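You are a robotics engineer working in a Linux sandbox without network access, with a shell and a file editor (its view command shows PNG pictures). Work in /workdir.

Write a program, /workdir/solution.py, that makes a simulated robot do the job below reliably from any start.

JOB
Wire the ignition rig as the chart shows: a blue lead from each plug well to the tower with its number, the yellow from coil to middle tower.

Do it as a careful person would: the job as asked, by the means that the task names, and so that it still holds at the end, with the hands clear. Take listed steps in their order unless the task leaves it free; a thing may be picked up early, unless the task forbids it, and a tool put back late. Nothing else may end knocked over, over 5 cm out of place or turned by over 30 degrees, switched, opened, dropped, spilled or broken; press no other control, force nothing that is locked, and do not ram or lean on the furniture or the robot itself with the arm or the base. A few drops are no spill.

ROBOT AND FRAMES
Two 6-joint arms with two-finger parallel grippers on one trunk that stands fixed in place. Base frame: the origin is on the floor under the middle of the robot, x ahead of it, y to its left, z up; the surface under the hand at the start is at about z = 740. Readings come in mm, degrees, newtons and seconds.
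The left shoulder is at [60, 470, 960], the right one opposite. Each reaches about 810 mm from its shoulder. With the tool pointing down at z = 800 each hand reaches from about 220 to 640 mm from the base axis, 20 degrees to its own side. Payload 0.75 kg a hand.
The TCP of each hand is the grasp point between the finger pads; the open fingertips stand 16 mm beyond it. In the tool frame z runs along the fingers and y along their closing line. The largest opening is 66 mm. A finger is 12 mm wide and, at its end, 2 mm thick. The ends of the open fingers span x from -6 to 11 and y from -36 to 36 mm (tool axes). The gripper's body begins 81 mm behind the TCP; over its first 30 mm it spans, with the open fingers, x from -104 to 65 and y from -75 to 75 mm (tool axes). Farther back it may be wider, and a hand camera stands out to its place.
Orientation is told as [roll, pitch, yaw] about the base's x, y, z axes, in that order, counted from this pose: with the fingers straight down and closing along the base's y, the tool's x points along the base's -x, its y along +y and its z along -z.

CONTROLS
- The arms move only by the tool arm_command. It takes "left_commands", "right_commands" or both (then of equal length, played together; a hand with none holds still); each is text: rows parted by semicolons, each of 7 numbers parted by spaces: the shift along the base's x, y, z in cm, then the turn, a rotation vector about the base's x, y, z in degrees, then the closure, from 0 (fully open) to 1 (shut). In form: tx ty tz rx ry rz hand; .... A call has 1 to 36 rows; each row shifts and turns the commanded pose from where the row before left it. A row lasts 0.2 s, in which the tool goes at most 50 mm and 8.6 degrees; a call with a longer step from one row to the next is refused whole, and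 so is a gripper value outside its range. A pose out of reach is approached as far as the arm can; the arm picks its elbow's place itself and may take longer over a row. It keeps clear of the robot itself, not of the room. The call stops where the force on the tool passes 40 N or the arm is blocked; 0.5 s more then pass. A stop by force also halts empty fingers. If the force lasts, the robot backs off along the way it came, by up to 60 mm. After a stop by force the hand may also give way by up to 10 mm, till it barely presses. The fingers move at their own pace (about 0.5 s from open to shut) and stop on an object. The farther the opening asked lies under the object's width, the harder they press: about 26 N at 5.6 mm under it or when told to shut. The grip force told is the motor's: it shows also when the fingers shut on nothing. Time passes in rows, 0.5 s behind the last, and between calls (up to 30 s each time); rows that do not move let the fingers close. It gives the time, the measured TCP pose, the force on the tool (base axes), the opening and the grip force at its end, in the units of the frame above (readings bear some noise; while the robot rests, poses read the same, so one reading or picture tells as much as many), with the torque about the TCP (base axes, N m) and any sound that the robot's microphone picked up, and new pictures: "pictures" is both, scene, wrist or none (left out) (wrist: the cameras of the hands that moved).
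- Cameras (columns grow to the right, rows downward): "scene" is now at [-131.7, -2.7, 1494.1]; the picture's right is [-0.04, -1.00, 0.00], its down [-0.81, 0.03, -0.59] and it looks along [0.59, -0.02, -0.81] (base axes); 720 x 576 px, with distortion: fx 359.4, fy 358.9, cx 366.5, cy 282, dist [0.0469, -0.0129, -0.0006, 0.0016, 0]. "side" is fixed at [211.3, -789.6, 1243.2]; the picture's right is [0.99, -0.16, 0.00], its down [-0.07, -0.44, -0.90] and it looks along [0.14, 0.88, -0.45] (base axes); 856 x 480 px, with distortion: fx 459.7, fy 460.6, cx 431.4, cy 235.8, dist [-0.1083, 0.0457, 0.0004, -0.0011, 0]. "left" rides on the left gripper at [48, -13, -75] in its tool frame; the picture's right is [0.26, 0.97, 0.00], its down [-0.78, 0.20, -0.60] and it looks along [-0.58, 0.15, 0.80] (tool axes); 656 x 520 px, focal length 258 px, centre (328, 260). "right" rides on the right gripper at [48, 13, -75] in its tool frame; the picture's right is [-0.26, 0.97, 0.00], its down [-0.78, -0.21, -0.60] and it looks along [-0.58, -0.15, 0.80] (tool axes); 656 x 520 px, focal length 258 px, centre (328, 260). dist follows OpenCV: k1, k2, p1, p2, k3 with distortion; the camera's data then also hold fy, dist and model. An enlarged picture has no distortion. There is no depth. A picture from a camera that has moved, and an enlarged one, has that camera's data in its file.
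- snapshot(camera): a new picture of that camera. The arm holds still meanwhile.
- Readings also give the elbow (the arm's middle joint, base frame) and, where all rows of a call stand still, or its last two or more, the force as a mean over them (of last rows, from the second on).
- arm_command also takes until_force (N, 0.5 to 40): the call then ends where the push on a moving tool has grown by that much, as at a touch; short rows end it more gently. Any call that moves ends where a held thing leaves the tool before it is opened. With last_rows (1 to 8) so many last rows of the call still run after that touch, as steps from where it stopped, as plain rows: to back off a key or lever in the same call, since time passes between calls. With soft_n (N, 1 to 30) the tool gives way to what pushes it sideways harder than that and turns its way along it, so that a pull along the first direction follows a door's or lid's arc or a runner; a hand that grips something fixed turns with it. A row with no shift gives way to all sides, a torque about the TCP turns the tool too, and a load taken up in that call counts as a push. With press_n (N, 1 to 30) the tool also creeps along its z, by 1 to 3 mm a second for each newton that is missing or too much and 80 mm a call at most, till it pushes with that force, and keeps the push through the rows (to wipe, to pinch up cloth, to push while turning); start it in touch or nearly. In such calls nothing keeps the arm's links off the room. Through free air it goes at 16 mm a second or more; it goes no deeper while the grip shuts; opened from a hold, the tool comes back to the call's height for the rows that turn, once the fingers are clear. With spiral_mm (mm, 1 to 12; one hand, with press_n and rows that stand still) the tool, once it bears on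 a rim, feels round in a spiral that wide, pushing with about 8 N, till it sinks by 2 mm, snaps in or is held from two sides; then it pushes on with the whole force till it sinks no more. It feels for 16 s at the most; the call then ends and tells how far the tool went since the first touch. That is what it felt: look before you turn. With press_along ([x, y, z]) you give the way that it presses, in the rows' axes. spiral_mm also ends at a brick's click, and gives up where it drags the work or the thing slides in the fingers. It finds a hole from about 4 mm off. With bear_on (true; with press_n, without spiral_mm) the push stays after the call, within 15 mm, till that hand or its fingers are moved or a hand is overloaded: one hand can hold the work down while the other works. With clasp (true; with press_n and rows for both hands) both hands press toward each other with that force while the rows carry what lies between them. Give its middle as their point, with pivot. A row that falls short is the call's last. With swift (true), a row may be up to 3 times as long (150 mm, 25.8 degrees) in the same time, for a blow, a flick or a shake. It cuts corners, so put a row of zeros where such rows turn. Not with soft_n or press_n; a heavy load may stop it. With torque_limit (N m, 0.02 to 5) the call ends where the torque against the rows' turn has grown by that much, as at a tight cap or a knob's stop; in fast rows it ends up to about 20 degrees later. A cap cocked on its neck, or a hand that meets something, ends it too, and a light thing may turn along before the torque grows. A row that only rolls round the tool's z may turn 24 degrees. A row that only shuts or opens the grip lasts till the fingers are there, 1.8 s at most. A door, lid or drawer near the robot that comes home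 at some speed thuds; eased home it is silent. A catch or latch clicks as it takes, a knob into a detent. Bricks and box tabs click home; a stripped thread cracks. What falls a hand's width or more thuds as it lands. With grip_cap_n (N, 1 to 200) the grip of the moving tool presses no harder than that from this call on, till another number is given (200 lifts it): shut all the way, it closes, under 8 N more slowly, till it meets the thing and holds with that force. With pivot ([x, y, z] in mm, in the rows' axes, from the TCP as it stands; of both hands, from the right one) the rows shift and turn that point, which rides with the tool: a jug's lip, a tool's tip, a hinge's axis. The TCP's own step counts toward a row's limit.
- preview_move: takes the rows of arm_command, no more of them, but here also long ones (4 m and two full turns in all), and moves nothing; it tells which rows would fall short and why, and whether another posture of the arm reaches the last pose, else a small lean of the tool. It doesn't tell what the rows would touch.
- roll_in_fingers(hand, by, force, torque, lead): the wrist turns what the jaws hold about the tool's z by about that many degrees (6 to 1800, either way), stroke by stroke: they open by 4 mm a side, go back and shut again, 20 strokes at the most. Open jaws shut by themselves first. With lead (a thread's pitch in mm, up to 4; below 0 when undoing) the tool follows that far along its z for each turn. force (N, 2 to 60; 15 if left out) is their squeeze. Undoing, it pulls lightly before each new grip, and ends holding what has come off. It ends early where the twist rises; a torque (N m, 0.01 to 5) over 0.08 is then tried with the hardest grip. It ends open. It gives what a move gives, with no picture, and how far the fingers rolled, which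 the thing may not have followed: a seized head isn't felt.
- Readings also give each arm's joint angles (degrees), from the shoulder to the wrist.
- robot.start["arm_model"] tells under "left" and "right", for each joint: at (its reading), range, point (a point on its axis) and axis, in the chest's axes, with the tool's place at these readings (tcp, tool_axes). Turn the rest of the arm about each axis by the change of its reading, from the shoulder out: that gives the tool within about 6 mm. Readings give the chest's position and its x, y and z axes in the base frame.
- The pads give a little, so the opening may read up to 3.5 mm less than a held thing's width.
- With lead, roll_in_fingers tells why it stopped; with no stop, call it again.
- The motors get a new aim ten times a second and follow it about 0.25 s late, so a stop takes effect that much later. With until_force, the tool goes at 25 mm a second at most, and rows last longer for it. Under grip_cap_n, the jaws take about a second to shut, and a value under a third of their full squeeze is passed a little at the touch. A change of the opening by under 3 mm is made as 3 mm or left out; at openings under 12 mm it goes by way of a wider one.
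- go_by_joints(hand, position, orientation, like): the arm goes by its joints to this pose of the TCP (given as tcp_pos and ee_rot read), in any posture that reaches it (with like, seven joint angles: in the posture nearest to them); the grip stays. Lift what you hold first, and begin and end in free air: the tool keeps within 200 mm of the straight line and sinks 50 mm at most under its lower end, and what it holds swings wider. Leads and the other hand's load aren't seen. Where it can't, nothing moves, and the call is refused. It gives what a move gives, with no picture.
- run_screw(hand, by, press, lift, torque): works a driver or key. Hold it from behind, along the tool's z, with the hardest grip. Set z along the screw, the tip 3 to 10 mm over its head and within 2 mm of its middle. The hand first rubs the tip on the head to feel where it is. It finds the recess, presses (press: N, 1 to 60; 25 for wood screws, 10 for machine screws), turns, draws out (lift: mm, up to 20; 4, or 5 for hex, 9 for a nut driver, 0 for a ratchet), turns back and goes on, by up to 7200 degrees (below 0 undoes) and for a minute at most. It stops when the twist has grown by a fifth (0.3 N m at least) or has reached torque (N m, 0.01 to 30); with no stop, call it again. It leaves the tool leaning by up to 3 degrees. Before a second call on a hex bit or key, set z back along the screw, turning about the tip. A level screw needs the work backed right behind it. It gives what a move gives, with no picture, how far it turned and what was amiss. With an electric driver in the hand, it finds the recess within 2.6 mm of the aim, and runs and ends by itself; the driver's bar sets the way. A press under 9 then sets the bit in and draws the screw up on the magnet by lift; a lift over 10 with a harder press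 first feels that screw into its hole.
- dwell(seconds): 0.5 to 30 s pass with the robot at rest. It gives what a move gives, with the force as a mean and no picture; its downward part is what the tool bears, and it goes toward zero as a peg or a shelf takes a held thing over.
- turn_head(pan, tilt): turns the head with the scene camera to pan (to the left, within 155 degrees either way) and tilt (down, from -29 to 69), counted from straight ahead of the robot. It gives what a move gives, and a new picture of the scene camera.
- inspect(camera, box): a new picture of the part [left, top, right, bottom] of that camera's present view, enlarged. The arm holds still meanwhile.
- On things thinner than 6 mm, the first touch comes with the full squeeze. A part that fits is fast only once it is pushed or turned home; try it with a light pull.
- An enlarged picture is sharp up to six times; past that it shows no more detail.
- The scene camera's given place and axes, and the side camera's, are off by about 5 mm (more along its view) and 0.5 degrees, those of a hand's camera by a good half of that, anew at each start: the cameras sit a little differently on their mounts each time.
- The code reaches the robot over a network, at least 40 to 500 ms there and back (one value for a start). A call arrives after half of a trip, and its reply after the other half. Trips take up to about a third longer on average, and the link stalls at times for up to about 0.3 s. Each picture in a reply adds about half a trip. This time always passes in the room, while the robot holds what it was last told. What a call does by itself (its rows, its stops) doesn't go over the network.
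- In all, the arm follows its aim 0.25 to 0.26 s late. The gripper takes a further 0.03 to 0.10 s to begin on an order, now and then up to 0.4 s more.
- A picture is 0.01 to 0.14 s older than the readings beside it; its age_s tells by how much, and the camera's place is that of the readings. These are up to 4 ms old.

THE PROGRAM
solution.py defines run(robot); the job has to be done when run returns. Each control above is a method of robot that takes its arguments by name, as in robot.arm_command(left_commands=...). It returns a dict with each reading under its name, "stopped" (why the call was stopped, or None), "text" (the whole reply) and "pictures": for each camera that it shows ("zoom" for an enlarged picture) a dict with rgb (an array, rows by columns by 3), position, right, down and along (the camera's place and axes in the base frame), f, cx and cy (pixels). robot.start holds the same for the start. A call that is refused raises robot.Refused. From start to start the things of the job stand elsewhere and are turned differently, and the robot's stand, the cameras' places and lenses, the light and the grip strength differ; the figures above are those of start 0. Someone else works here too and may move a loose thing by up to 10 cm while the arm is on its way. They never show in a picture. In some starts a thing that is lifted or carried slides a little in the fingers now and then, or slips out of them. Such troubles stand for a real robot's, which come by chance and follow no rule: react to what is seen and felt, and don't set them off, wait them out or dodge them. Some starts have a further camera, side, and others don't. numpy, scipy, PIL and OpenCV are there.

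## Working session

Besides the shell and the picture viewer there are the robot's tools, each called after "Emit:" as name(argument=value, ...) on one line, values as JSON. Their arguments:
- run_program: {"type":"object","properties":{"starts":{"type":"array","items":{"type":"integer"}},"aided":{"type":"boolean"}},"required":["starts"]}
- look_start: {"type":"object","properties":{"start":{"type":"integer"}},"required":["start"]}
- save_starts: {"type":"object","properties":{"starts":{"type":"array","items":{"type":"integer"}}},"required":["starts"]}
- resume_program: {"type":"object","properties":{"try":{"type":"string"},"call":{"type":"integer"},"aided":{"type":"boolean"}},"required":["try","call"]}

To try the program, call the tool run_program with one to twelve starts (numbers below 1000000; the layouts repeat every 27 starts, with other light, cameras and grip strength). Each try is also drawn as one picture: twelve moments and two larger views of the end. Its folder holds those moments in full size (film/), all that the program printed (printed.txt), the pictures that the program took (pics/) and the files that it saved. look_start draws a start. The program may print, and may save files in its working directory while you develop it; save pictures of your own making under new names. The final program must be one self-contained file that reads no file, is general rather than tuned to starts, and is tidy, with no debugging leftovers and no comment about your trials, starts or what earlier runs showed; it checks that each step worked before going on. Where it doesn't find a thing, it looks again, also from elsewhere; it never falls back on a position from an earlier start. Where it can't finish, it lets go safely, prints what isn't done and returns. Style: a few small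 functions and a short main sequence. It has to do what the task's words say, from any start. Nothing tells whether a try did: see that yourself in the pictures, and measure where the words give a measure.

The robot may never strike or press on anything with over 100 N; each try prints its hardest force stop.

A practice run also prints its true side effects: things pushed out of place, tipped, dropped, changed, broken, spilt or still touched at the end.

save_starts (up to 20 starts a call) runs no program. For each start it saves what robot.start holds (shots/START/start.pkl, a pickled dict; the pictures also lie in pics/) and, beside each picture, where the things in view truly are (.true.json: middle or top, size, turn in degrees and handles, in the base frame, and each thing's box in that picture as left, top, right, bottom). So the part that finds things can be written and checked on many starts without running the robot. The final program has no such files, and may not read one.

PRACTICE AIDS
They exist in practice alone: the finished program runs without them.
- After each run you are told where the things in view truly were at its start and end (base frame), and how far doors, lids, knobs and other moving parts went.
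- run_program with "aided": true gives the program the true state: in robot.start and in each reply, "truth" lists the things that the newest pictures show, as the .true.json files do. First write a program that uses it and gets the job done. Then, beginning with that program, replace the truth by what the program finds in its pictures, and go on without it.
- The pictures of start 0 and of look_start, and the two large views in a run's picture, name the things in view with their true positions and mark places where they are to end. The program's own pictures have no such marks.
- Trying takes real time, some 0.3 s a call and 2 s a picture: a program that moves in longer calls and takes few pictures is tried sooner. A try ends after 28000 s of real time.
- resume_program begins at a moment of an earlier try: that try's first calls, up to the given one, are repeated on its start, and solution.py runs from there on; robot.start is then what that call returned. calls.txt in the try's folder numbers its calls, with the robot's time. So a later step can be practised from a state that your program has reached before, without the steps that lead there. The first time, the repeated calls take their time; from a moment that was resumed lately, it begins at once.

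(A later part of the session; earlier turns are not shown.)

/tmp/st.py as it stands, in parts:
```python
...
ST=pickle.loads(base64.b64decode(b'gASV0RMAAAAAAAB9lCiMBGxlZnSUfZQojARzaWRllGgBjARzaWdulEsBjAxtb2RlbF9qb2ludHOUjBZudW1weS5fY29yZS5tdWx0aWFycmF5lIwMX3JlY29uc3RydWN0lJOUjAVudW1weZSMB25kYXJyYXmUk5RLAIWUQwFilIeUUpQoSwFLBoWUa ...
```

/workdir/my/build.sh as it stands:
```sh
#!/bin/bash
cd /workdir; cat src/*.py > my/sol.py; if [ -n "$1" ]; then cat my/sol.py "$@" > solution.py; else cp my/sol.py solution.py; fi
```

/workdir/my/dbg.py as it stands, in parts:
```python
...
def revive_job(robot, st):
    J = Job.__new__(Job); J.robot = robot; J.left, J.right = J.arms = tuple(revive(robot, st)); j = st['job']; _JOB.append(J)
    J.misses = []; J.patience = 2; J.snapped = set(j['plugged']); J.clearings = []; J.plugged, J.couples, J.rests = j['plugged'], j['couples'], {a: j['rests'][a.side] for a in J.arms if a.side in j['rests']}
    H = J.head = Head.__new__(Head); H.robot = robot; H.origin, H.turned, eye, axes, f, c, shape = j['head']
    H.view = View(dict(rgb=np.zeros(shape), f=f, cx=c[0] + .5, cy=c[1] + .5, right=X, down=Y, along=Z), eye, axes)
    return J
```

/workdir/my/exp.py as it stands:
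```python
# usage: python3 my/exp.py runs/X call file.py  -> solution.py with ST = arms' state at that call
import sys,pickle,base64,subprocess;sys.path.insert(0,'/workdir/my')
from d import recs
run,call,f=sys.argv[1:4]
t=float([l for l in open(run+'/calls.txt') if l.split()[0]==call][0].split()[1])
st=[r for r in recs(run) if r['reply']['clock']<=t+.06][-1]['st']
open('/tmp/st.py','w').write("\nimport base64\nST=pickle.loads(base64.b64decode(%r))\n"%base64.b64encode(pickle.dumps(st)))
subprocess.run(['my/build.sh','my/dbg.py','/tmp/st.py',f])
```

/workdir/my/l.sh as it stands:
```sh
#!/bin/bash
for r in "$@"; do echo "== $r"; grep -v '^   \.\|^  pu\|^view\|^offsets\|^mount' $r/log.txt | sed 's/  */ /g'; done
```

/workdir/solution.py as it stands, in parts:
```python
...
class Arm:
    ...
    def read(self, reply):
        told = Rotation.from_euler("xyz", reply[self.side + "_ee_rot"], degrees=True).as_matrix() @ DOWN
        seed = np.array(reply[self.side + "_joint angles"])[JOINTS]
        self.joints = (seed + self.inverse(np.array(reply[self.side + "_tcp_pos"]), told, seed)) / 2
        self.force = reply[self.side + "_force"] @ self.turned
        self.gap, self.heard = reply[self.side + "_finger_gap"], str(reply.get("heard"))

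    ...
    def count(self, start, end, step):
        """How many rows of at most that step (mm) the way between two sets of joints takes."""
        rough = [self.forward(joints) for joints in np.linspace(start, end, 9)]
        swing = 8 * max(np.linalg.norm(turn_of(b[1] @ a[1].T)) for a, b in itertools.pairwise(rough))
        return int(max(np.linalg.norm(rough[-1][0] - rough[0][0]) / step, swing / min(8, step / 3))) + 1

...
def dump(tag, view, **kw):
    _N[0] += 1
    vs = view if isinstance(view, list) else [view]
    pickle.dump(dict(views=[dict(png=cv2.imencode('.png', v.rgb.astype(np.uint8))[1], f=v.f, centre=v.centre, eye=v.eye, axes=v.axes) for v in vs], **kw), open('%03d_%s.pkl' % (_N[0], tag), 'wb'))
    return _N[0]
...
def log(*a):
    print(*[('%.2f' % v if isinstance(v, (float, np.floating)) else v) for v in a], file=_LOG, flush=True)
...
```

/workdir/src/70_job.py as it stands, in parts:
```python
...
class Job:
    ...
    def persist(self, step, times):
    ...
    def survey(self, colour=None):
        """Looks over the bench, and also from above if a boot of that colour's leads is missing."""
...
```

```bash
cd /workdir && cat > my/e40.py <<'EOF'
def run(robot):
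    J = revive_job(robot, ST)
    J.persist(J.wire_next, 20)
    J.survey('blue')
    print(len(J.plugged))
EOF
python3 my/exp.py runs/052_start2721 159 my/e40.py
```

```text
(no output)
```

Emit:
resume_program(try="052_start2721", call=159)

```text
start 2721: the program ran to its end; ended at 979 s after 600 calls; force stops 0; side effects: none; picture: runs/056_start2721/film.png
truly, at the start (base frame, mm): ignition lead middle [249.0, -27.0, 745.0]; plug boot middle [240.0, 228.0, 749.0], turned -174.0 degrees; tower boot middle [258.0, -277.0, 748.0], turned 1.0 degrees; ignition lead middle [294.0, -83.0, 745.0]; plug boot middle [290.0, 172.0, 749.0], turned -176.0 degrees; tower boot middle [297.0, -332.0, 748.0], turned 0.0 degrees; ignition lead middle [336.0, -120.0, 745.0]; plug boot middle [336.0, 135.0, 749.0], turned -176.0 degrees; tower boot middle [336.0, -370.0, 748.0], turned -1.0 degrees; ignition lead middle [437.0, -138.0, 748.0]; plug boot middle [484.0, 111.0, 749.0], turned 173.0 degrees; tower boot middle [421.0, -386.0, 748.0], turned 0.0 degrees; coil lead middle [430.0, -144.0, 750.0]; tower boot middle [452.0, 24.0, 748.0], turned 176.0 degrees; tower boot middle [399.0, -311.0, 749.0], turned -15.0 degrees; flange nut middle [385.0, 280.0, 746.0], turned -90.0 degrees
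truly, at the end (base frame, mm): ignition lead middle [358.0, -137.0, 808.0]; plug boot middle [486.0, -20.0, 802.0], turned -89.0 degrees; tower boot middle [480.0, -251.0, 844.0], turned -92.0 degrees; ignition lead middle [379.0, -41.0, 801.0]; plug boot middle [486.0, 120.0, 802.0], turned -80.0 degrees; tower boot middle [480.0, -199.0, 844.0], turned 99.0 degrees; ignition lead middle [352.0, -170.0, 775.0]; plug boot middle [486.0, -90.0, 802.0], turned -89.0 degrees; tower boot middle [480.0, -251.0, 792.0], turned -78.0 degrees; ignition lead middle [362.0, -72.0, 775.0]; plug boot middle [486.0, 50.0, 802.0], turned 75.0 degrees; tower boot middle [480.0, -199.0, 792.0], turned 98.0 degrees; coil lead middle [390.0, -286.0, 807.0]; tower boot middle [480.0, -345.0, 802.0], turned -90.0 degrees; tower boot middle [480.0, -225.0, 818.0], turned -90.0 degrees; camshaft middle [351.0, 529.0, 774.0], turned -90.0 degrees
10
```

```bash
cd /workdir && my/l.sh runs/056_start2721 | grep 'survey\|TROUBLE\|tug\|lane\|cover\|check' | cut -c1-200; my/build.sh my/dbg.py; cp -r src src_057; df -h /workdir | tail -1
```

```text
check 0
survey 1 2 yg(-70,191)60 bg(-115,-84)-89 bb(-252,442)90 bg(-158,-141)-91 yg(-218,-104)-115 bb(-116,405)83 bb(-201,387)92 bb(-157,349)87 bg(-239,-48)-90 bg(-192,-103)-87
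covered [True, True, True, False]
survey 2 2 bg(-115,-84)-89 bb(-252,442)90 yg(-70,191)60 bg(-158,-141)-91 yg(-218,-104)-116 bb(-157,349)87 bb(-201,387)91 bb(-116,405)83 bg(-239,-48)-90 bg(-192,-103)-87
covers 1.00 True
lane [-60. 5. 0.]
survey 5 2 yg(-56,333)86 bb(-252,442)90 yg(-52,3)-86 bg(-115,-84)-89 bb(-201,387)91 bg(-158,-141)-91 bb(-157,349)87 bg(-191,-103)-87 bg(-239,-48)-89 bb(-116,405)84
covers 0.00 False
tug right (array([ -78., -165., 0.]), -90)
survey 7 2 yg(-73,-167)-91 yg(-66,163)90 bb(-252,442)90 bg(-115,-84)-89 bg(-158,-141)-91 bg(-191,-103)-87 bb(-201,387)91 bb(-157,349)87 bb(-116,405)83 bg(-239,-48)-89
covers 0.00 False
check 0
survey 8 2 yg(-73,-166)-90 yg(-66,163)90 bb(-252,442)90 bg(-115,-84)-89 bg(-158,-141)-90 bg(-191,-103)-87 bb(-201,387)91 bb(-116,405)83 bb(-157,349)87 bg(-239,-48)-89
covered [False, False, False, False]
check 2
survey 13 2 yg(-73,-167)-90 yg(-66,163)90 bb(-252,442)90 bb(-157,349)87 bg(-158,-141)-91 bg(-191,-103)-87 bb(-201,387)91 bg(-239,-48)-89
covered [False, False, False]
check 4
survey 19 4 yg(-73,-167)-90 bg(-66,163)90 bb(-252,442)90 bb(-201,387)91 bg(-191,-103)-87 bg(-239,-48)-89
check 5
survey 22 2 bb(-252,442)90 bb(-201,387)91 bg(-191,-103)-87 bg(-239,-48)-89
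check 6
survey 25 2 bb(-252,442)90 bb(-201,387)91 bg(-191,-103)-87 bg(-239,-48)-89
covered [False, False]
check 8
survey 30 2 bb(-252,442)90 bg(-239,-48)-89
covered [False]
check 10
survey 35 2 
/dev/vda        252G   11G   71G  14% /
```

Emit:
run_program(starts=[2721,5407,5420,5421,5422,5423,5424,5425,5426,8121,8107,8101])

```text
start 2721: the program ran to its end; ended at 950 s after 763 calls; force stops 1, the hardest at 40 N; side effects: none; picture: runs/057_start2721/film.png
truly, at the start (base frame, mm): ignition lead middle [249.0, -27.0, 745.0]; plug boot middle [240.0, 228.0, 749.0], turned -174.0 degrees; tower boot middle [258.0, -277.0, 748.0], turned 1.0 degrees; ignition lead middle [294.0, -83.0, 745.0]; plug boot middle [290.0, 172.0, 749.0], turned -176.0 degrees; tower boot middle [297.0, -332.0, 748.0], turned 0.0 degrees; ignition lead middle [336.0, -120.0, 745.0]; plug boot middle [336.0, 135.0, 749.0], turned -176.0 degrees; tower boot middle [336.0, -370.0, 748.0], turned -1.0 degrees; ignition lead middle [437.0, -138.0, 748.0]; plug boot middle [484.0, 111.0, 749.0], turned 173.0 degrees; tower boot middle [421.0, -386.0, 748.0], turned 0.0 degrees; coil lead middle [430.0, -144.0, 750.0]; tower boot middle [452.0, 24.0, 748.0], turned 176.0 degrees; tower boot middle [399.0, -311.0, 749.0], turned -15.0 degrees; flange nut middle [385.0, 280.0, 746.0], turned -90.0 degrees
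truly, at the end (base frame, mm): ignition lead middle [358.0, -135.0, 808.0]; plug boot middle [486.0, -20.0, 802.0], turned -90.0 degrees; tower boot middle [480.0, -251.0, 844.0], turned -92.0 degrees; ignition lead middle [378.0, -41.0, 802.0]; plug boot middle [486.0, 120.0, 802.0], turned -84.0 degrees; tower boot middle [480.0, -198.0, 844.0], turned 157.0 degrees; ignition lead middle [352.0, -170.0, 776.0]; plug boot middle [486.0, -90.0, 802.0], turned -90.0 degrees; tower boot middle [480.0, -251.0, 792.0], turned -56.0 degrees; ignition lead middle [361.0, -73.0, 774.0]; plug boot middle [486.0, 50.0, 802.0], turned -89.0 degrees; tower boot middle [480.0, -199.0, 792.0], turned -92.0 degrees; coil lead middle [390.0, -285.0, 803.0]; tower boot middle [480.0, -345.0, 802.0], turned 90.0 degrees; tower boot middle [480.0, -225.0, 818.0], turned 106.0 degrees; camshaft middle [351.0, 529.0, 774.0], turned -90.0 degrees
All five leads are plugged in.

start 5407: the program ran to its end; ended at 888 s after 574 calls; force stops 0; side effects: none; picture: runs/057_start5407/film.png
truly, at the start (base frame, mm): ignition lead middle [253.0, 71.0, 745.0]; plug boot middle [264.0, 325.0, 749.0], turned -179.0 degrees; tower boot middle [243.0, -179.0, 748.0], turned -3.0 degrees; ignition lead middle [288.0, -26.0, 745.0]; plug boot middle [281.0, 229.0, 749.0], turned -175.0 degrees; tower boot middle [294.0, -275.0, 748.0], turned 1.0 degrees; ignition lead middle [337.0, -25.0, 745.0]; plug boot middle [329.0, 230.0, 749.0], turned -176.0 degrees; tower boot middle [345.0, -274.0, 748.0], turned -179.0 degrees; ignition lead middle [398.0, -24.0, 749.0]; plug boot middle [371.0, 229.0, 750.0], turned 1.0 degrees; tower boot middle [446.0, -269.0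, 749.0], turned -165.0 degrees; coil lead middle [425.0, 2.0, 745.0]; tower boot middle [471.0, 165.0, 749.0], turned 164.0 degrees; tower boot middle [365.0, -156.0, 749.0], turned -21.0 degrees; flange nut middle [385.0, 380.0, 746.0], turned -90.0 degrees
truly, at the end (base frame, mm): ignition lead middle [357.0, -35.0, 810.0]; plug boot middle [486.0, 80.0, 802.0], turned -93.0 degrees; tower boot middle [480.0, -151.0, 844.0], turned -94.0 degrees; ignition lead middle [378.0, 60.0, 804.0]; plug boot middle [486.0, 220.0, 802.0], turned -81.0 degrees; tower boot middle [480.0, -98.0, 844.0], turned 95.0 degrees; ignition lead middle [352.0, -69.0, 776.0]; plug boot middle [486.0, 10.0, 802.0], turned -90.0 degrees; tower boot middle [480.0, -151.0, 792.0], turned -88.0 degrees; ignition lead middle [361.0, 25.0, 778.0]; plug boot middle [486.0, 150.0, 802.0], turned -91.0 degrees; tower boot middle [480.0, -99.0, 792.0], turned -89.0 degrees; coil lead middle [390.0, -185.0, 802.0]; tower boot middle [480.0, -245.0, 802.0], turned 88.0 degrees; tower boot middle [480.0, -125.0, 818.0], turned -97.0 degrees; flange nut middle [385.0, 430.0, 746.0], turned -90.0 degrees
All five leads are plugged in.

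start 5420: the program ran to its end; ended at 728 s after 619 calls; force stops 0; side effects: none; picture: runs/057_start5420/film.png
truly, at the start (base frame, mm): ignition lead middle [234.0, 66.0, 745.0]; plug boot middle [224.0, 320.0, 749.0], turned -174.0 degrees; tower boot middle [244.0, -184.0, 748.0], turned 2.0 degrees; ignition lead middle [291.0, 14.0, 745.0]; plug boot middle [286.0, 269.0, 749.0], turned -175.0 degrees; tower boot middle [296.0, -236.0, 748.0], turned 0.0 degrees; ignition lead middle [456.0, 16.0, 745.0]; plug boot middle [442.0, 271.0, 749.0], turned -173.0 degrees; tower boot middle [468.0, -233.0, 748.0], turned 2.0 degrees; ignition lead middle [369.0, -31.0, 745.0]; plug boot middle [379.0, 224.0, 749.0], turned -179.0 degrees; tower boot middle [358.0, -280.0, 748.0], turned -3.0 degrees; coil lead middle [423.0, -14.0, 745.0]; tower boot middle [431.0, 155.0, 748.0], turned -3.0 degrees; tower boot middle [415.0, -184.0, 748.0], turned 177.0 degrees
truly, at the end (base frame, mm): ignition lead middle [358.0, -35.0, 808.0]; plug boot middle [486.0, 80.0, 802.0], turned -94.0 degrees; tower boot middle [480.0, -151.0, 844.0], turned -93.0 degrees; ignition lead middle [378.0, 60.0, 802.0]; plug boot middle [486.0, 220.0, 802.0], turned 90.0 degrees; tower boot middle [480.0, -98.0, 844.0], turned 100.0 degrees; ignition lead middle [362.0, 27.0, 777.0]; plug boot middle [486.0, 150.0, 802.0], turned 90.0 degrees; tower boot middle [480.0, -99.0, 792.0], turned 92.0 degrees; ignition lead middle [352.0, -69.0, 775.0]; plug boot middle [486.0, 10.0, 802.0], turned -90.0 degrees; tower boot middle [480.0, -151.0, 792.0], turned -88.0 degrees; coil lead middle [390.0, -185.0, 804.0]; tower boot middle [480.0, -245.0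, 802.0], turned 92.0 degrees; tower boot middle [480.0, -125.0, 818.0], turned -94.0 degrees; large tappet middle [260.0, 485.0, 754.0], turned -90.0 degrees
All five leads are plugged in.

start 5421: the program ran to its end; ended at 1175 s after 722 calls; force stops 0; side effects: none; picture: runs/057_start5421/film.png
truly, at the start (base frame, mm): ignition lead middle [249.0, -27.0, 745.0]; plug boot middle [240.0, 228.0, 749.0], turned -174.0 degrees; tower boot middle [258.0, -277.0, 748.0], turned 1.0 degrees; ignition lead middle [294.0, -83.0, 745.0]; plug boot middle [290.0, 172.0, 749.0], turned -176.0 degrees; tower boot middle [297.0, -332.0, 748.0], turned 0.0 degrees; ignition lead middle [336.0, -120.0, 745.0]; plug boot middle [336.0, 135.0, 749.0], turned -176.0 degrees; tower boot middle [336.0, -370.0, 748.0], turned -1.0 degrees; ignition lead middle [437.0, -138.0, 748.0]; plug boot middle [484.0, 111.0, 749.0], turned 173.0 degrees; tower boot middle [421.0, -386.0, 748.0], turned 0.0 degrees; coil lead middle [430.0, -144.0, 750.0]; tower boot middle [452.0, 24.0, 748.0], turned 176.0 degrees; tower boot middle [399.0, -311.0, 749.0], turned -15.0 degrees; flange nut middle [385.0, 280.0, 746.0], turned -90.0 degrees
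truly, at the end (base frame, mm): ignition lead middle [357.0, -135.0, 809.0]; plug boot middle [486.0, -20.0, 802.0], turned -89.0 degrees; tower boot middle [480.0, -251.0, 844.0], turned -91.0 degrees; ignition lead middle [378.0, -40.0, 804.0]; plug boot middle [486.0, 120.0, 802.0], turned 97.0 degrees; tower boot middle [480.0, -198.0, 844.0], turned 130.0 degrees; ignition lead middle [352.0, -171.0, 777.0]; plug boot middle [486.0, -90.0, 802.0], turned -90.0 degrees; tower boot middle [480.0, -251.0, 792.0], turned 57.0 degrees; ignition lead middle [362.0, -75.0, 779.0]; plug boot middle [486.0, 50.0, 802.0], turned 92.0 degrees; tower boot middle [480.0, -199.0, 792.0], turned 73.0 degrees; coil lead middle [390.0, -285.0, 803.0]; tower boot middle [480.0, -345.0, 802.0], turned 89.0 degrees; tower boot middle [480.0, -225.0, 818.0], turned -92.0 degrees; camshaft middle [351.0, 529.0, 774.0], turned -90.0 degrees
All five leads are plugged in.

start 5422: the program ran to its end; ended at 761 s after 642 calls; force stops 0; side effects: none; picture: runs/057_start5422/film.png
truly, at the start (base frame, mm): ignition lead middle [242.0, -24.0, 745.0]; plug boot middle [232.0, 230.0, 749.0], turned -174.0 degrees; tower boot middle [252.0, -274.0, 748.0], turned 2.0 degrees; ignition lead middle [294.0, 34.0, 745.0]; plug boot middle [292.0, 289.0, 749.0], turned -176.0 degrees; tower boot middle [295.0, -216.0, 748.0], turned 0.0 degrees; ignition lead middle [336.0, -22.0, 745.0]; plug boot middle [331.0, 233.0, 749.0], turned -175.0 degrees; tower boot middle [340.0, -271.0, 748.0], turned 0.0 degrees; ignition lead middle [415.0, -23.0, 745.0]; plug boot middle [409.0, 232.0, 749.0], turned -175.0 degrees; tower boot middle [421.0, -272.0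, 748.0], turned 1.0 degrees; coil lead middle [448.0, -25.0, 745.0]; tower boot middle [454.0, 145.0, 748.0], turned -2.0 degrees; tower boot middle [443.0, -194.0, 748.0], turned 178.0 degrees; flange nut middle [385.0, 380.0, 746.0], turned -90.0 degrees
truly, at the end (base frame, mm): ignition lead middle [358.0, -35.0, 808.0]; plug boot middle [486.0, 80.0, 802.0], turned -90.0 degrees; tower boot middle [480.0, -151.0, 844.0], turned -92.0 degrees; ignition lead middle [378.0, 59.0, 802.0]; plug boot middle [486.0, 220.0, 802.0], turned 89.0 degrees; tower boot middle [480.0, -98.0, 844.0], turned 96.0 degrees; ignition lead middle [352.0, -69.0, 774.0]; plug boot middle [486.0, 10.0, 802.0], turned 82.0 degrees; tower boot middle [480.0, -151.0, 792.0], turned -130.0 degrees; ignition lead middle [362.0, 27.0, 775.0]; plug boot middle [486.0, 150.0, 802.0], turned 47.0 degrees; tower boot middle [480.0, -99.0, 792.0], turned -95.0 degrees; coil lead middle [390.0, -185.0, 804.0]; tower boot middle [480.0, -245.0, 802.0], turned 93.0 degrees; tower boot middle [480.0, -125.0, 818.0], turned 107.0 degrees; flange nut middle [385.0, 430.0, 746.0], turned -90.0 degrees
All five leads are plugged in.

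start 5423: the program ran to its end; ended at 786 s after 570 calls; force stops 0; side effects: none; picture: runs/057_start5423/film.png
truly, at the start (base frame, mm): ignition lead middle [253.0, -38.0, 745.0]; plug boot middle [249.0, 217.0, 749.0], turned -175.0 degrees; tower boot middle [257.0, -288.0, 748.0], turned 0.0 degrees; ignition lead middle [291.0, -5.0, 745.0]; plug boot middle [291.0, 250.0, 749.0], turned -176.0 degrees; tower boot middle [291.0, -254.0, 748.0], turned -1.0 degrees; ignition lead middle [330.0, -34.0, 745.0]; plug boot middle [332.0, 221.0, 749.0], turned -177.0 degrees; tower boot middle [327.0, -284.0, 748.0], turned -1.0 degrees; ignition lead middle [396.0, -60.0, 745.0]; plug boot middle [385.0, 195.0, 749.0], turned -176.0 degrees; tower boot middle [409.0, -309.0, 748.0], turned 5.0 degrees; coil lead middle [435.0, 38.0, 745.0]; tower boot middle [451.0, 206.0, 748.0], turned -6.0 degrees; tower boot middle [430.0, -132.0, 748.0], turned -180.0 degrees; flange nut middle [385.0, 380.0, 746.0], turned -90.0 degrees
truly, at the end (base frame, mm): ignition lead middle [358.0, -35.0, 808.0]; plug boot middle [486.0, 80.0, 802.0], turned -90.0 degrees; tower boot middle [480.0, -151.0, 844.0], turned -92.0 degrees; ignition lead middle [378.0, 60.0, 801.0]; plug boot middle [486.0, 220.0, 802.0], turned -85.0 degrees; tower boot middle [480.0, -98.0, 844.0], turned -100.0 degrees; ignition lead middle [352.0, -69.0, 774.0]; plug boot middle [486.0, 10.0, 802.0], turned 17.0 degrees; tower boot middle [480.0, -151.0, 792.0], turned -93.0 degrees; ignition lead middle [362.0, 27.0, 775.0]; plug boot middle [486.0, 150.0, 802.0], turned 68.0 degrees; tower boot middle [480.0, -99.0, 792.0], turned 99.0 degrees; coil lead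 middle [390.0, -184.0, 803.0]; tower boot middle [480.0, -245.0, 802.0], turned 89.0 degrees; tower boot middle [480.0, -125.0, 818.0], turned 91.0 degrees; flange nut middle [385.0, 430.0, 746.0], turned -90.0 degrees
All five leads are plugged in.

start 5424: the program ran to its end; ended at 917 s after 717 calls; force stops 0; side effects: none; picture: runs/057_start5424/film.png
truly, at the start (base frame, mm): ignition lead middle [249.0, -12.0, 745.0]; plug boot middle [244.0, 243.0, 749.0], turned -175.0 degrees; tower boot middle [254.0, -261.0, 748.0], turned 1.0 degrees; ignition lead middle [289.0, -59.0, 745.0]; plug boot middle [281.0, 196.0, 749.0], turned -174.0 degrees; tower boot middle [297.0, -308.0, 748.0], turned 1.0 degrees; ignition lead middle [327.0, 28.0, 745.0]; plug boot middle [316.0, 283.0, 749.0], turned -174.0 degrees; tower boot middle [338.0, -221.0, 748.0], turned 2.0 degrees; ignition lead middle [398.0, -62.0, 745.0]; plug boot middle [367.0, 192.0, 749.0], turned -169.0 degrees; tower boot middle [428.0, -309.0, 748.0], turned 6.0 degrees; coil lead middle [456.0, 22.0, 745.0]; tower boot middle [459.0, 192.0, 748.0], turned -1.0 degrees; tower boot middle [453.0, -147.0, 748.0], turned 179.0 degrees; flange nut middle [385.0, 380.0, 746.0], turned -90.0 degrees
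truly, at the end (base frame, mm): ignition lead middle [358.0, -35.0, 806.0]; plug boot middle [486.0, 80.0, 802.0], turned -90.0 degrees; tower boot middle [480.0, -151.0, 843.0], turned -97.0 degrees; ignition lead middle [378.0, 59.0, 801.0]; plug boot middle [486.0, 220.0, 802.0], turned -89.0 degrees; tower boot middle [480.0, -99.0, 844.0], turned 179.0 degrees; ignition lead middle [353.0, -69.0, 775.0]; plug boot middle [486.0, 10.0, 802.0], turned 90.0 degrees; tower boot middle [480.0, -151.0, 792.0], turned 91.0 degrees; ignition lead middle [362.0, 27.0, 776.0]; plug boot middle [486.0, 150.0, 802.0], turned 88.0 degrees; tower boot middle [480.0, -99.0, 792.0], turned 93.0 degrees; coil lead middle [390.0, -185.0, 803.0]; tower boot middle [480.0, -245.0, 802.0], turned 90.0 degrees; tower boot middle [480.0, -125.0, 818.0], turned -102.0 degrees; large tappet middle [260.0, 485.0, 754.0], turned -90.0 degrees
Setback: a boot sits badly in the fingers.
Setback: a boot sits badly in the fingers.
All five leads are plugged in.

start 5425: the program ran to its end; ended at 905 s after 716 calls; force stops 0; side effects: none; picture: runs/057_start5425/film.png
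truly, at the start (base frame, mm): ignition lead middle [232.0, -7.0, 745.0]; plug boot middle [224.0, 248.0, 749.0], turned -174.0 degrees; tower boot middle [241.0, -257.0, 748.0], turned 1.0 degrees; ignition lead middle [283.0, 1.0, 745.0]; plug boot middle [277.0, 256.0, 749.0], turned -175.0 degrees; tower boot middle [289.0, -249.0, 748.0], turned 1.0 degrees; ignition lead middle [326.0, -29.0, 745.0]; plug boot middle [315.0, 226.0, 749.0], turned -174.0 degrees; tower boot middle [336.0, -278.0, 748.0], turned 2.0 degrees; ignition lead middle [412.0, -17.0, 745.0]; plug boot middle [440.0, 236.0, 749.0], turned 175.0 degrees; tower boot middle [383.0, -265.0, 748.0], turned -7.0 degrees; coil lead middle [424.0, -111.0, 748.0]; tower boot middle [406.0, 57.0, 749.0], turned 6.0 degrees; tower boot middle [425.0, -281.0, 748.0], turned 180.0 degrees; flange nut middle [385.0, 380.0, 746.0], turned -90.0 degrees
truly, at the end (base frame, mm): ignition lead middle [358.0, -35.0, 809.0]; plug boot middle [486.0, 80.0, 802.0], turned 93.0 degrees; tower boot middle [480.0, -151.0, 844.0], turned 93.0 degrees; ignition lead middle [378.0, 59.0, 802.0]; plug boot middle [486.0, 220.0, 802.0], turned -89.0 degrees; tower boot middle [480.0, -99.0, 844.0], turned -93.0 degrees; ignition lead middle [352.0, -68.0, 774.0]; plug boot middle [486.0, 10.0, 802.0], turned 71.0 degrees; tower boot middle [480.0, -151.0, 792.0], turned -93.0 degrees; ignition lead middle [362.0, 28.0, 775.0]; plug boot middle [486.0, 150.0, 802.0], turned 89.0 degrees; tower boot middle [480.0, -99.0, 792.0], turned -99.0 degrees; coil lead middle [390.0, -185.0, 804.0]; tower boot middle [480.0, -245.0, 802.0], turned 93.0 degrees; tower boot middle [480.0, -125.0, 818.0], turned -93.0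 degrees; flange nut middle [385.0, 430.0, 746.0], turned -90.0 degrees
Setback: a boot sits badly in the fingers.
All five leads are plugged in.

start 5426: the program ran to its end; ended at 1077 s after 710 calls; force stops 0; side effects: none; picture: runs/057_start5426/film.png
truly, at the start (base frame, mm): ignition lead middle [244.0, 44.0, 745.0]; plug boot middle [230.0, 299.0, 749.0], turned -173.0 degrees; tower boot middle [258.0, -205.0, 748.0], turned 3.0 degrees; ignition lead middle [347.0, 70.0, 745.0]; plug boot middle [338.0, 325.0, 749.0], turned -174.0 degrees; tower boot middle [355.0, -179.0, 748.0], turned 1.0 degrees; ignition lead middle [314.0, -55.0, 745.0]; plug boot middle [312.0, 200.0, 749.0], turned -176.0 degrees; tower boot middle [315.0, -305.0, 748.0], turned 0.0 degrees; ignition lead middle [399.0, -24.0, 745.0]; plug boot middle [397.0, 231.0, 749.0], turned -176.0 degrees; tower boot middle [401.0, -273.0, 748.0], turned 0.0 degrees; coil lead middle [459.0, 14.0, 745.0]; tower boot middle [450.0, 183.0, 748.0], turned 3.0 degrees; tower boot middle [468.0, -155.0, 748.0], turned -177.0 degrees
truly, at the end (base frame, mm): ignition lead middle [357.0, -35.0, 810.0]; plug boot middle [486.0, 80.0, 802.0], turned -91.0 degrees; tower boot middle [480.0, -151.0, 844.0], turned -93.0 degrees; ignition lead middle [353.0, -70.0, 772.0]; plug boot middle [486.0, 10.0, 802.0], turned 86.0 degrees; tower boot middle [480.0, -151.0, 791.0], turned 97.0 degrees; ignition lead middle [377.0, 59.0, 807.0]; plug boot middle [486.0, 220.0, 802.0], turned 92.0 degrees; tower boot middle [480.0, -99.0, 844.0], turned 81.0 degrees; ignition lead middle [362.0, 27.0, 775.0]; plug boot middle [486.0, 150.0, 802.0], turned 88.0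 degrees; tower boot middle [480.0, -99.0, 792.0], turned 95.0 degrees; coil lead middle [389.0, -185.0, 805.0]; tower boot middle [480.0, -125.0, 818.0], turned 90.0 degrees; tower boot middle [480.0, -245.0, 802.0], turned 90.0 degrees; flange nut middle [385.0, 430.0, 746.0], turned -90.0 degrees
Setback: a hand was stopped on its way.
All five leads are plugged in.

start 8121: the program ran to its end; ended at 1047 s after 634 calls; force stops 0; side effects: none; picture: runs/057_start8121/film.png
truly, at the start (base frame, mm): ignition lead middle [249.0, -27.0, 745.0]; plug boot middle [240.0, 228.0, 749.0], turned -174.0 degrees; tower boot middle [258.0, -277.0, 748.0], turned 1.0 degrees; ignition lead middle [294.0, -83.0, 745.0]; plug boot middle [290.0, 172.0, 749.0], turned -176.0 degrees; tower boot middle [297.0, -332.0, 748.0], turned 0.0 degrees; ignition lead middle [336.0, -120.0, 745.0]; plug boot middle [336.0, 135.0, 749.0], turned -176.0 degrees; tower boot middle [336.0, -370.0, 748.0], turned -1.0 degrees; ignition lead middle [437.0, -138.0, 748.0]; plug boot middle [484.0, 111.0, 749.0], turned 173.0 degrees; tower boot middle [421.0, -386.0, 748.0], turned 0.0 degrees; coil lead middle [430.0, -144.0, 750.0]; tower boot middle [452.0, 24.0, 748.0], turned 176.0 degrees; tower boot middle [399.0, -311.0, 749.0], turned -15.0 degrees; flange nut middle [385.0, 280.0, 746.0], turned -90.0 degrees
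truly, at the end (base frame, mm): ignition lead middle [352.0, -173.0, 774.0]; plug boot middle [486.0, -90.0, 802.0], turned -90.0 degrees; tower boot middle [480.0, -251.0, 792.0], turned -90.0 degrees; ignition lead middle [358.0, -136.0, 807.0]; plug boot middle [486.0, -20.0, 802.0], turned -85.0 degrees; tower boot middle [480.0, -251.0, 844.0], turned -175.0 degrees; ignition lead middle [379.0, -41.0, 801.0]; plug boot middle [486.0, 120.0, 802.0], turned 51.0 degrees; tower boot middle [480.0, -199.0, 844.0], turned -114.0 degrees; ignition lead middle [362.0, -73.0, 776.0]; plug boot middle [486.0, 50.0, 802.0], turned 90.0 degrees; tower boot middle [480.0, -199.0, 792.0], turned 92.0 degrees; coil lead middle [389.0, -285.0, 806.0]; tower boot middle [480.0, -345.0, 802.0], turned -90.0 degrees; tower boot middle [480.0, -225.0, 818.0], turned -90.0 degrees; camshaft middle [351.0, 529.0, 774.0], turned -90.0 degrees
All five leads are plugged in.

start 8107: the program ran to its end; ended at 734 s after 570 calls; force stops 0; side effects: none; picture: runs/057_start8107/film.png
truly, at the start (base frame, mm): ignition lead middle [253.0, 71.0, 745.0]; plug boot middle [264.0, 325.0, 749.0], turned -179.0 degrees; tower boot middle [243.0, -179.0, 748.0], turned -3.0 degrees; ignition lead middle [288.0, -26.0, 745.0]; plug boot middle [281.0, 229.0, 749.0], turned -175.0 degrees; tower boot middle [294.0, -275.0, 748.0], turned 1.0 degrees; ignition lead middle [337.0, -25.0, 745.0]; plug boot middle [329.0, 230.0, 749.0], turned -176.0 degrees; tower boot middle [345.0, -274.0, 748.0], turned -179.0 degrees; ignition lead middle [398.0, -24.0, 749.0]; plug boot middle [371.0, 229.0, 750.0], turned 1.0 degrees; tower boot middle [446.0, -269.0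, 749.0], turned -165.0 degrees; coil lead middle [425.0, 2.0, 745.0]; tower boot middle [471.0, 165.0, 749.0], turned 164.0 degrees; tower boot middle [365.0, -156.0, 749.0], turned -21.0 degrees; flange nut middle [385.0, 380.0, 746.0], turned -90.0 degrees
truly, at the end (base frame, mm): ignition lead middle [358.0, -34.0, 809.0]; plug boot middle [486.0, 80.0, 802.0], turned 85.0 degrees; tower boot middle [480.0, -151.0, 844.0], turned -93.0 degrees; ignition lead middle [378.0, 59.0, 803.0]; plug boot middle [486.0, 220.0, 802.0], turned 85.0 degrees; tower boot middle [480.0, -99.0, 844.0], turned 95.0 degrees; ignition lead middle [352.0, -69.0, 777.0]; plug boot middle [486.0, 10.0, 802.0], turned 132.0 degrees; tower boot middle [480.0, -151.0, 792.0], turned -21.0 degrees; ignition lead middle [361.0, 26.0, 774.0]; plug boot middle [486.0, 150.0, 802.0], turned -90.0 degrees; tower boot middle [480.0, -99.0, 791.0], turned -91.0 degrees; coil lead middle [390.0, -185.0, 803.0]; tower boot middle [480.0, -245.0, 802.0], turned 90.0 degrees; tower boot middle [480.0, -125.0, 818.0], turned -107.0 degrees; flange nut middle [385.0, 430.0, 746.0], turned -90.0 degrees
All five leads are plugged in.

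start 8101: the program ran to its end; ended at 967 s after 701 calls; force stops 0; side effects: none; picture: runs/057_start8101/film.png
truly, at the start (base frame, mm): ignition lead middle [283.0, -52.0, 745.0]; plug boot middle [273.0, 203.0, 749.0], turned -174.0 degrees; tower boot middle [293.0, -301.0, 748.0], turned 2.0 degrees; ignition lead middle [349.0, 64.0, 745.0]; plug boot middle [369.0, 317.0, 749.0], turned -11.0 degrees; tower boot middle [364.0, -184.0, 748.0], turned 13.0 degrees; ignition lead middle [415.0, -103.0, 749.0]; plug boot middle [526.0, 122.0, 759.0], turned -82.0 degrees; tower boot middle [372.0, -345.0, 748.0], turned 180.0 degrees; ignition lead middle [510.0, -91.0, 745.0]; plug boot middle [508.0, 164.0, 749.0], turned 4.0 degrees; tower boot middle [479.0, -337.0, 748.0], turned 168.0 degrees; coil lead middle [594.0, -108.0, 768.0]; tower boot middle [466.0, -3.0, 749.0], turned -137.0 degrees; tower boot middle [727.0, -185.0, 830.0], turned 67.0 degrees; flange nut middle [435.0, 330.0, 746.0], turned -90.0 degrees
truly, at the end (base frame, mm): ignition lead middle [408.0, -85.0, 809.0]; plug boot middle [536.0, 30.0, 802.0], turned -86.0 degrees; tower boot middle [530.0, -201.0, 844.0], turned -100.0 degrees; ignition lead middle [428.0, 9.0, 802.0]; plug boot middle [536.0, 170.0, 802.0], turned -86.0 degrees; tower boot middle [530.0, -149.0, 844.0], turned -115.0 degrees; ignition lead middle [411.0, -24.0, 775.0]; plug boot middle [536.0, 100.0, 802.0], turned -88.0 degrees; tower boot middle [530.0, -149.0, 792.0], turned -94.0 degrees; ignition lead middle [402.0, -120.0, 776.0]; plug boot middle [536.0, -40.0, 802.0], turned -90.0 degrees; tower boot middle [530.0, -201.0, 792.0], turned 97.0 degrees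; coil lead middle [440.0, -235.0, 804.0]; tower boot middle [530.0, -295.0, 802.0], turned 95.0 degrees; tower boot middle [530.0, -175.0, 818.0], turned 157.0 degrees; large tappet middle [310.0, 435.0, 754.0], turned -90.0 degrees
Setback: a boot sits badly in the fingers.
All five leads are plugged in.
```

```bash
cd /workdir && for s in 2721 5426; do grep -n -B7 -A3 'EVENT' runs/057_start$s/log.txt | cut -c1-210 | head -44; echo; done; grep -c EVENT runs/057_*/log.txt
```

```text
518-  push 20 [22.9 -0.8 -2.2] [-0.9 -0.9] [ 0.3 -0.  -0.3] [-23.    6.4   0.5]
519-   . 546.1 l [-22.9 137.8  70.9] lag [-4.6 -0.1  0.3 -1.7 -1.6 -0.5] F [-29.6  14.3   1.8] gap 17.80 
520-  push 20 [23.8 -0.8 -2.2] [-1.1 -0.7] [ 0.3  0.2 -0. ] [-29.6  14.3   1.8]
521-   . 548.3 l [-21.8 138.   70.8] lag [-4.6 -0.2  0.8 -1.7 -2.  -0.3] F [-21.8   6.4   2.1] gap 17.80 
522-  push 20 [25.  -0.7 -2.3] [-0.9 -0.8] [ 0.5  0.2 -0.2] [-21.8   6.4   2.1]
523-   . 550.5 l [-21.  137.7  70.3] lag [-4.6 -0.2  0.4 -1.7 -1.6 -0.2] F [-19.5   1.4   5.2] gap 17.50 {'heard': 'snap'}
524-  push 20 [25.8 -1.1 -2.7] [-1.1 -1.3] [ 0.4  0.1 -0.3] [-19.5   1.4   5.2]
525:EVENT 551.9 {'stopped': 'stopped in row 5 (left hand): the force on the tool passed its limit at 40 N (the readings are from after the stop); the commanded pose is now the 
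526-   . 551.9 l [-20.5 138.   70.7] lag [0. 0. 0. 0. 0. 0.] F [-7.4 10.7  7.3] gap 17.50 {'stopped': 'stopped in row 5 (left hand): the force on the tool passed its limit at 40 N (the readings are from after t
527-SNAP 20 [25.8 -1.1 -2.7] [26.2 -0.6 -2.6]
528-   . 552.7 l [-21.  137.8  70.7] lag [-0.2 -0.2 -0.1  0.2  0.2 -0.2] F [-0.8  1.3  5. ] gap 17.50 

358-   . 501.1 r [-50.2  -0.4  89.7] lag [-0.3  1.  -1.   0.3  0.7 -0.2] F [-4.5 -4.9  1.5] gap 11.00 
359-   . 502.2 r [-48.1   0.5  90.6] lag [-0.4  1.  -1.1  0.5  0.8 -0.2] F [-4.5 -4.2  0.9] gap 15.40 
360-   . 503.4 r [-44.7   0.   91.6] lag [-0.3  1.  -1.   0.5  0.8 -0.1] F [-4.6 -5.2  0.6] gap 15.40 
361-   . 504.6 r [-44.2   0.4  91.6] lag [-0.3  0.9 -0.8  0.5  0.7 -0.1] F [-5.5 -5.2  0.2] gap 15.40 
362-sight 26 tower middle held [ 3.6 -0.7 11.7] tilt -31 dtip [  5.4  -0.7 -24.8] 0.31 socket [ 0.4  1.1 -0.3] 0.17 gap 15.40
363-   . 508.3 r [-63.3 -14.4 149.4] lag [ 0.   0.1  1.3  0.1 -0.7 -1.2] F [-8.7 -6.2 -1.4] gap 15.40 
364-   . 511.3 r [ -90.8 -125.   282.4] lag [-0.3 -1.6  1.6 -1.1 -0.6 -0.7] F [7.4 4.2 0.8] gap 15.40 
365:EVENT 512.9 {'right hand out of reach, approached as far as the arm can': 'row 3 (row 3: joint 5 at its end (1 is at the shoulder); short by 6.0 mm and 0.0 degrees)'}
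366-   . 512.9 r [ -98.2 -122.1  325.2] lag [0. 0. 0. 0. 0. 0.] F [-0.6 -0.8 -3.6] gap 15.40 {'right hand out of reach, approached as far as the arm can': 'row 3 (row 3: joint 5 at its end (1 is at the shoulder
367-TROUBLE a hand was stopped on its way
368-   . 514.0 l [-166.5  541.4  280.9] lag [ 0.4 -0.4  3.5 -1.3 -2.5 -0.3] F [ 2.5 -0.9  0.8] gap 27.40 

runs/057_start2721/log.txt:1
runs/057_start5407/log.txt:0
runs/057_start5420/log.txt:0
runs/057_start5421/log.txt:0
runs/057_start5422/log.txt:0
runs/057_start5423/log.txt:0
runs/057_start5424/log.txt:0
runs/057_start5425/log.txt:0
runs/057_start5426/log.txt:1
runs/057_start8101/log.txt:0
runs/057_start8107/log.txt:0
runs/057_start8121/log.txt:0
```

View /workdir/runs/057_start5426/film.png

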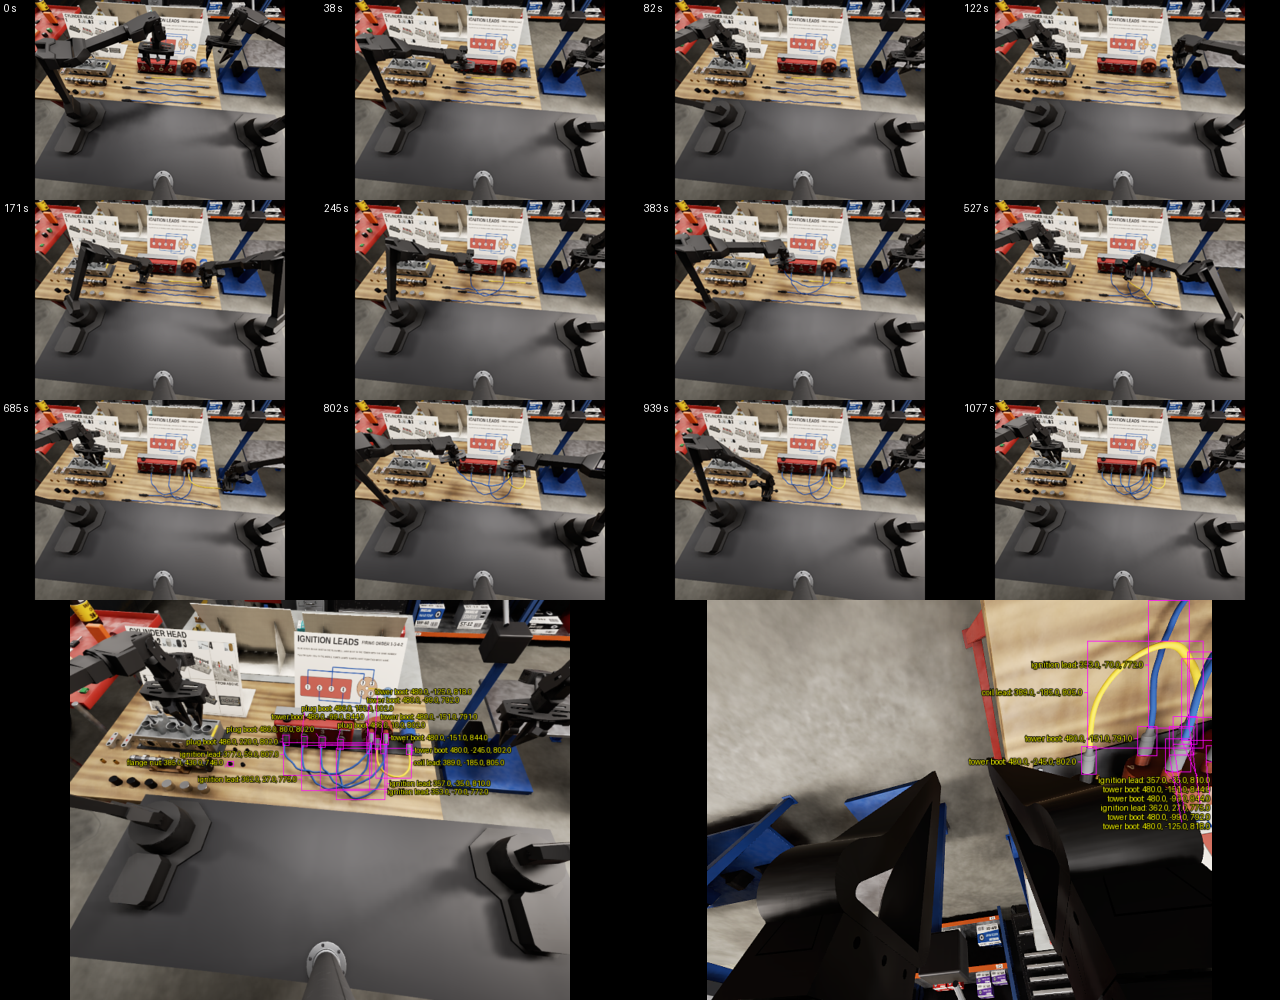

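```bash
cd /workdir && cat > my/final.sh <<'EOF'
#!/bin/bash
cd /workdir
cat src/*.py | grep -v '# DEBUG$' | python3 -c "import sys; sys.stdout.write(sys.stdin.read().rstrip() + '\n')" > solution.py
python3 - <<'P'
import ast,re,builtins,collections
s=open('/workdir/solution.py').read();t=ast.parse(s)
print('lines',s.count('\n'),'max',max(map(len,s.splitlines())),'trailing',[i for i,l in enumerate(s.splitlines()) if l!=l.rstrip()])
words=collections.Counter(re.findall(r'\w+',s))
defs=[n.name for n in ast.walk(t) if isinstance(n,(ast.FunctionDef,ast.ClassDef))]+[n.id for a in t.body if isinstance(a,ast.Assign) for x in a.targets for n in ast.walk(x) if isinstance(n,ast.Name)]
loads={n.id for n in ast.walk(t) if isinstance(n,ast.Name) and isinstance(n.ctx,ast.Load)}|{n.attr for n in ast.walk(t) if isinstance(n,ast.Attribute) and isinstance(n.ctx,ast.Load)}
print('unused',[d for d in defs if d not in loads and d not in('run','__init__')])
print('unused attrs',{n.attr for n in ast.walk(t) if isinstance(n,ast.Attribute) and isinstance(n.ctx,ast.Store)}-loads)
stores={n.id for n in ast.walk(t) if isinstance(n,ast.Name) and not isinstance(n.ctx,ast.Load)}|{n.arg for n in ast.walk(t) if isinstance(n,ast.arg)}|set(defs)|{(a.asname or a.name) for n in ast.walk(t) if isinstance(n,(ast.Import,ast.ImportFrom)) for a in n.names}|set(dir(builtins))|{'trouble'}
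print('undefined',{n.id for n in ast.walk(t) if isinstance(n,ast.Name)}-stores)
for f in ast.walk(t):
    if isinstance(f,ast.FunctionDef):
        L={n.id for n in ast.walk(f) if isinstance(n,ast.Name) and isinstance(n.ctx,ast.Load)}
        S={n.id for n in ast.walk(f) if isinstance(n,ast.Name) and isinstance(n.ctx,ast.Store)}|{a.arg for a in f.args.args}
        if S-L-{'_'}: print(f.name,S-L-{'_'})
print('longest',sorted([(f.end_lineno-f.lineno+1,f.name) for f in ast.walk(t) if isinstance(f,ast.FunctionDef)])[-5:])
P
grep -n 'open(\|pickle\|truth\|DEBUG\|[^.]log(\|dump(\|print(' solution.py
EOF
chmod +x my/final.sh; my/final.sh; grep -n '#' solution.py | grep -v -- '-----'
```

```text
lines 1464 max 120 trailing []
unused []
unused attrs set()
undefined set()
yellow_lead {'self'}
longest [(20, 'push_home'), (21, 'find_boots'), (21, 'outline'), (22, 'glide'), (27, 'wire_yellow')]
1176:                print(f"Setback: {trouble}.")
1464:    print("Not plugged: " + ", ".join(missing) if missing else "All five leads are plugged in.")
18:# The mouths of the sockets, numbered as on the chart.
24:# The sockets of each lead. The lower towers come first, as the chart asks.
28:# Round parts as (place along the axis, radius), from a socket's mouth or a boot's shoulder.
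38:# The trim strips of the rig's head and two edges of its plate; edges of an open finger in the tool's frame.
263:STIFFNESS = np.array([2.6, 4.5, 4.3, 1.02, 2.6, 0.2])  # N m a degree
264:WIGGLE = np.array([0 * X] + [4 * turn(angle * X) @ Y for angle in range(0, 360, 60)] + [0 * X])  # N
502:    view.rgb = np.maximum(view.rgb, 0.3 * float(np.percentile(view.rgb, 80)))  # hides the edges within the fingers
564:GRIP = 20.0  # the fingers take a boot this far behind its shoulder
627:EDGE = -220.0  # to the right of this, a boot tips over the bench's edge
843:HIGH = 175.0  # the hands travel at this height
844:HANG = 380.0  # held at this height, the yellow lead hangs free
845:LOWERING = [(-100, 10, 340, 90), (-90, 40, 260, 90), (-85, 80, 180, 90)]  # lays its free end out to the right
846:TILTS = (20, 12, 28)  # of the fingers toward the tip of a boot that is to be plugged
847:ANY_TILTS = (*TILTS, 0, 40, -12, -24)  # for a boot that is only to be moved
950:        arm.opening = 2 * seen.radius + 2  # closer fingers wedge a neighbouring boot aside
1129:    above = 25 if name == "tower middle" else 70  # held higher, the yellow lead's free end springs off the edge
1150:FRONT = -275.0  # here a lifted lead is clear of the loops of the plugged ones
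1151:SPAN = 328.0  # from one boot of the slack yellow lead to the other
1152:YELLOW_REST = np.array([-110, -165, 0]), -90  # here its right boot stays clear of the lower leads
1153:MOST_TRIES = 4  # at a boot that stays where it is
1154:UNLINKED = 18.0  # with this much doubt, two boots are not on one cable
1164:        self.couples = []  # where the boots of each blue lead have been seen
1165:        self.rests = {}  # where each hand lays its boot down if a step fails
1166:        self.misses, self.patience = [], 2  # where boots couldn't be taken, and how often a place is tried
1167:        self.clearings = []  # for which sockets leads have been moved out of the way
1273:                    end.quality = -1  # the boot there is another lead's
```

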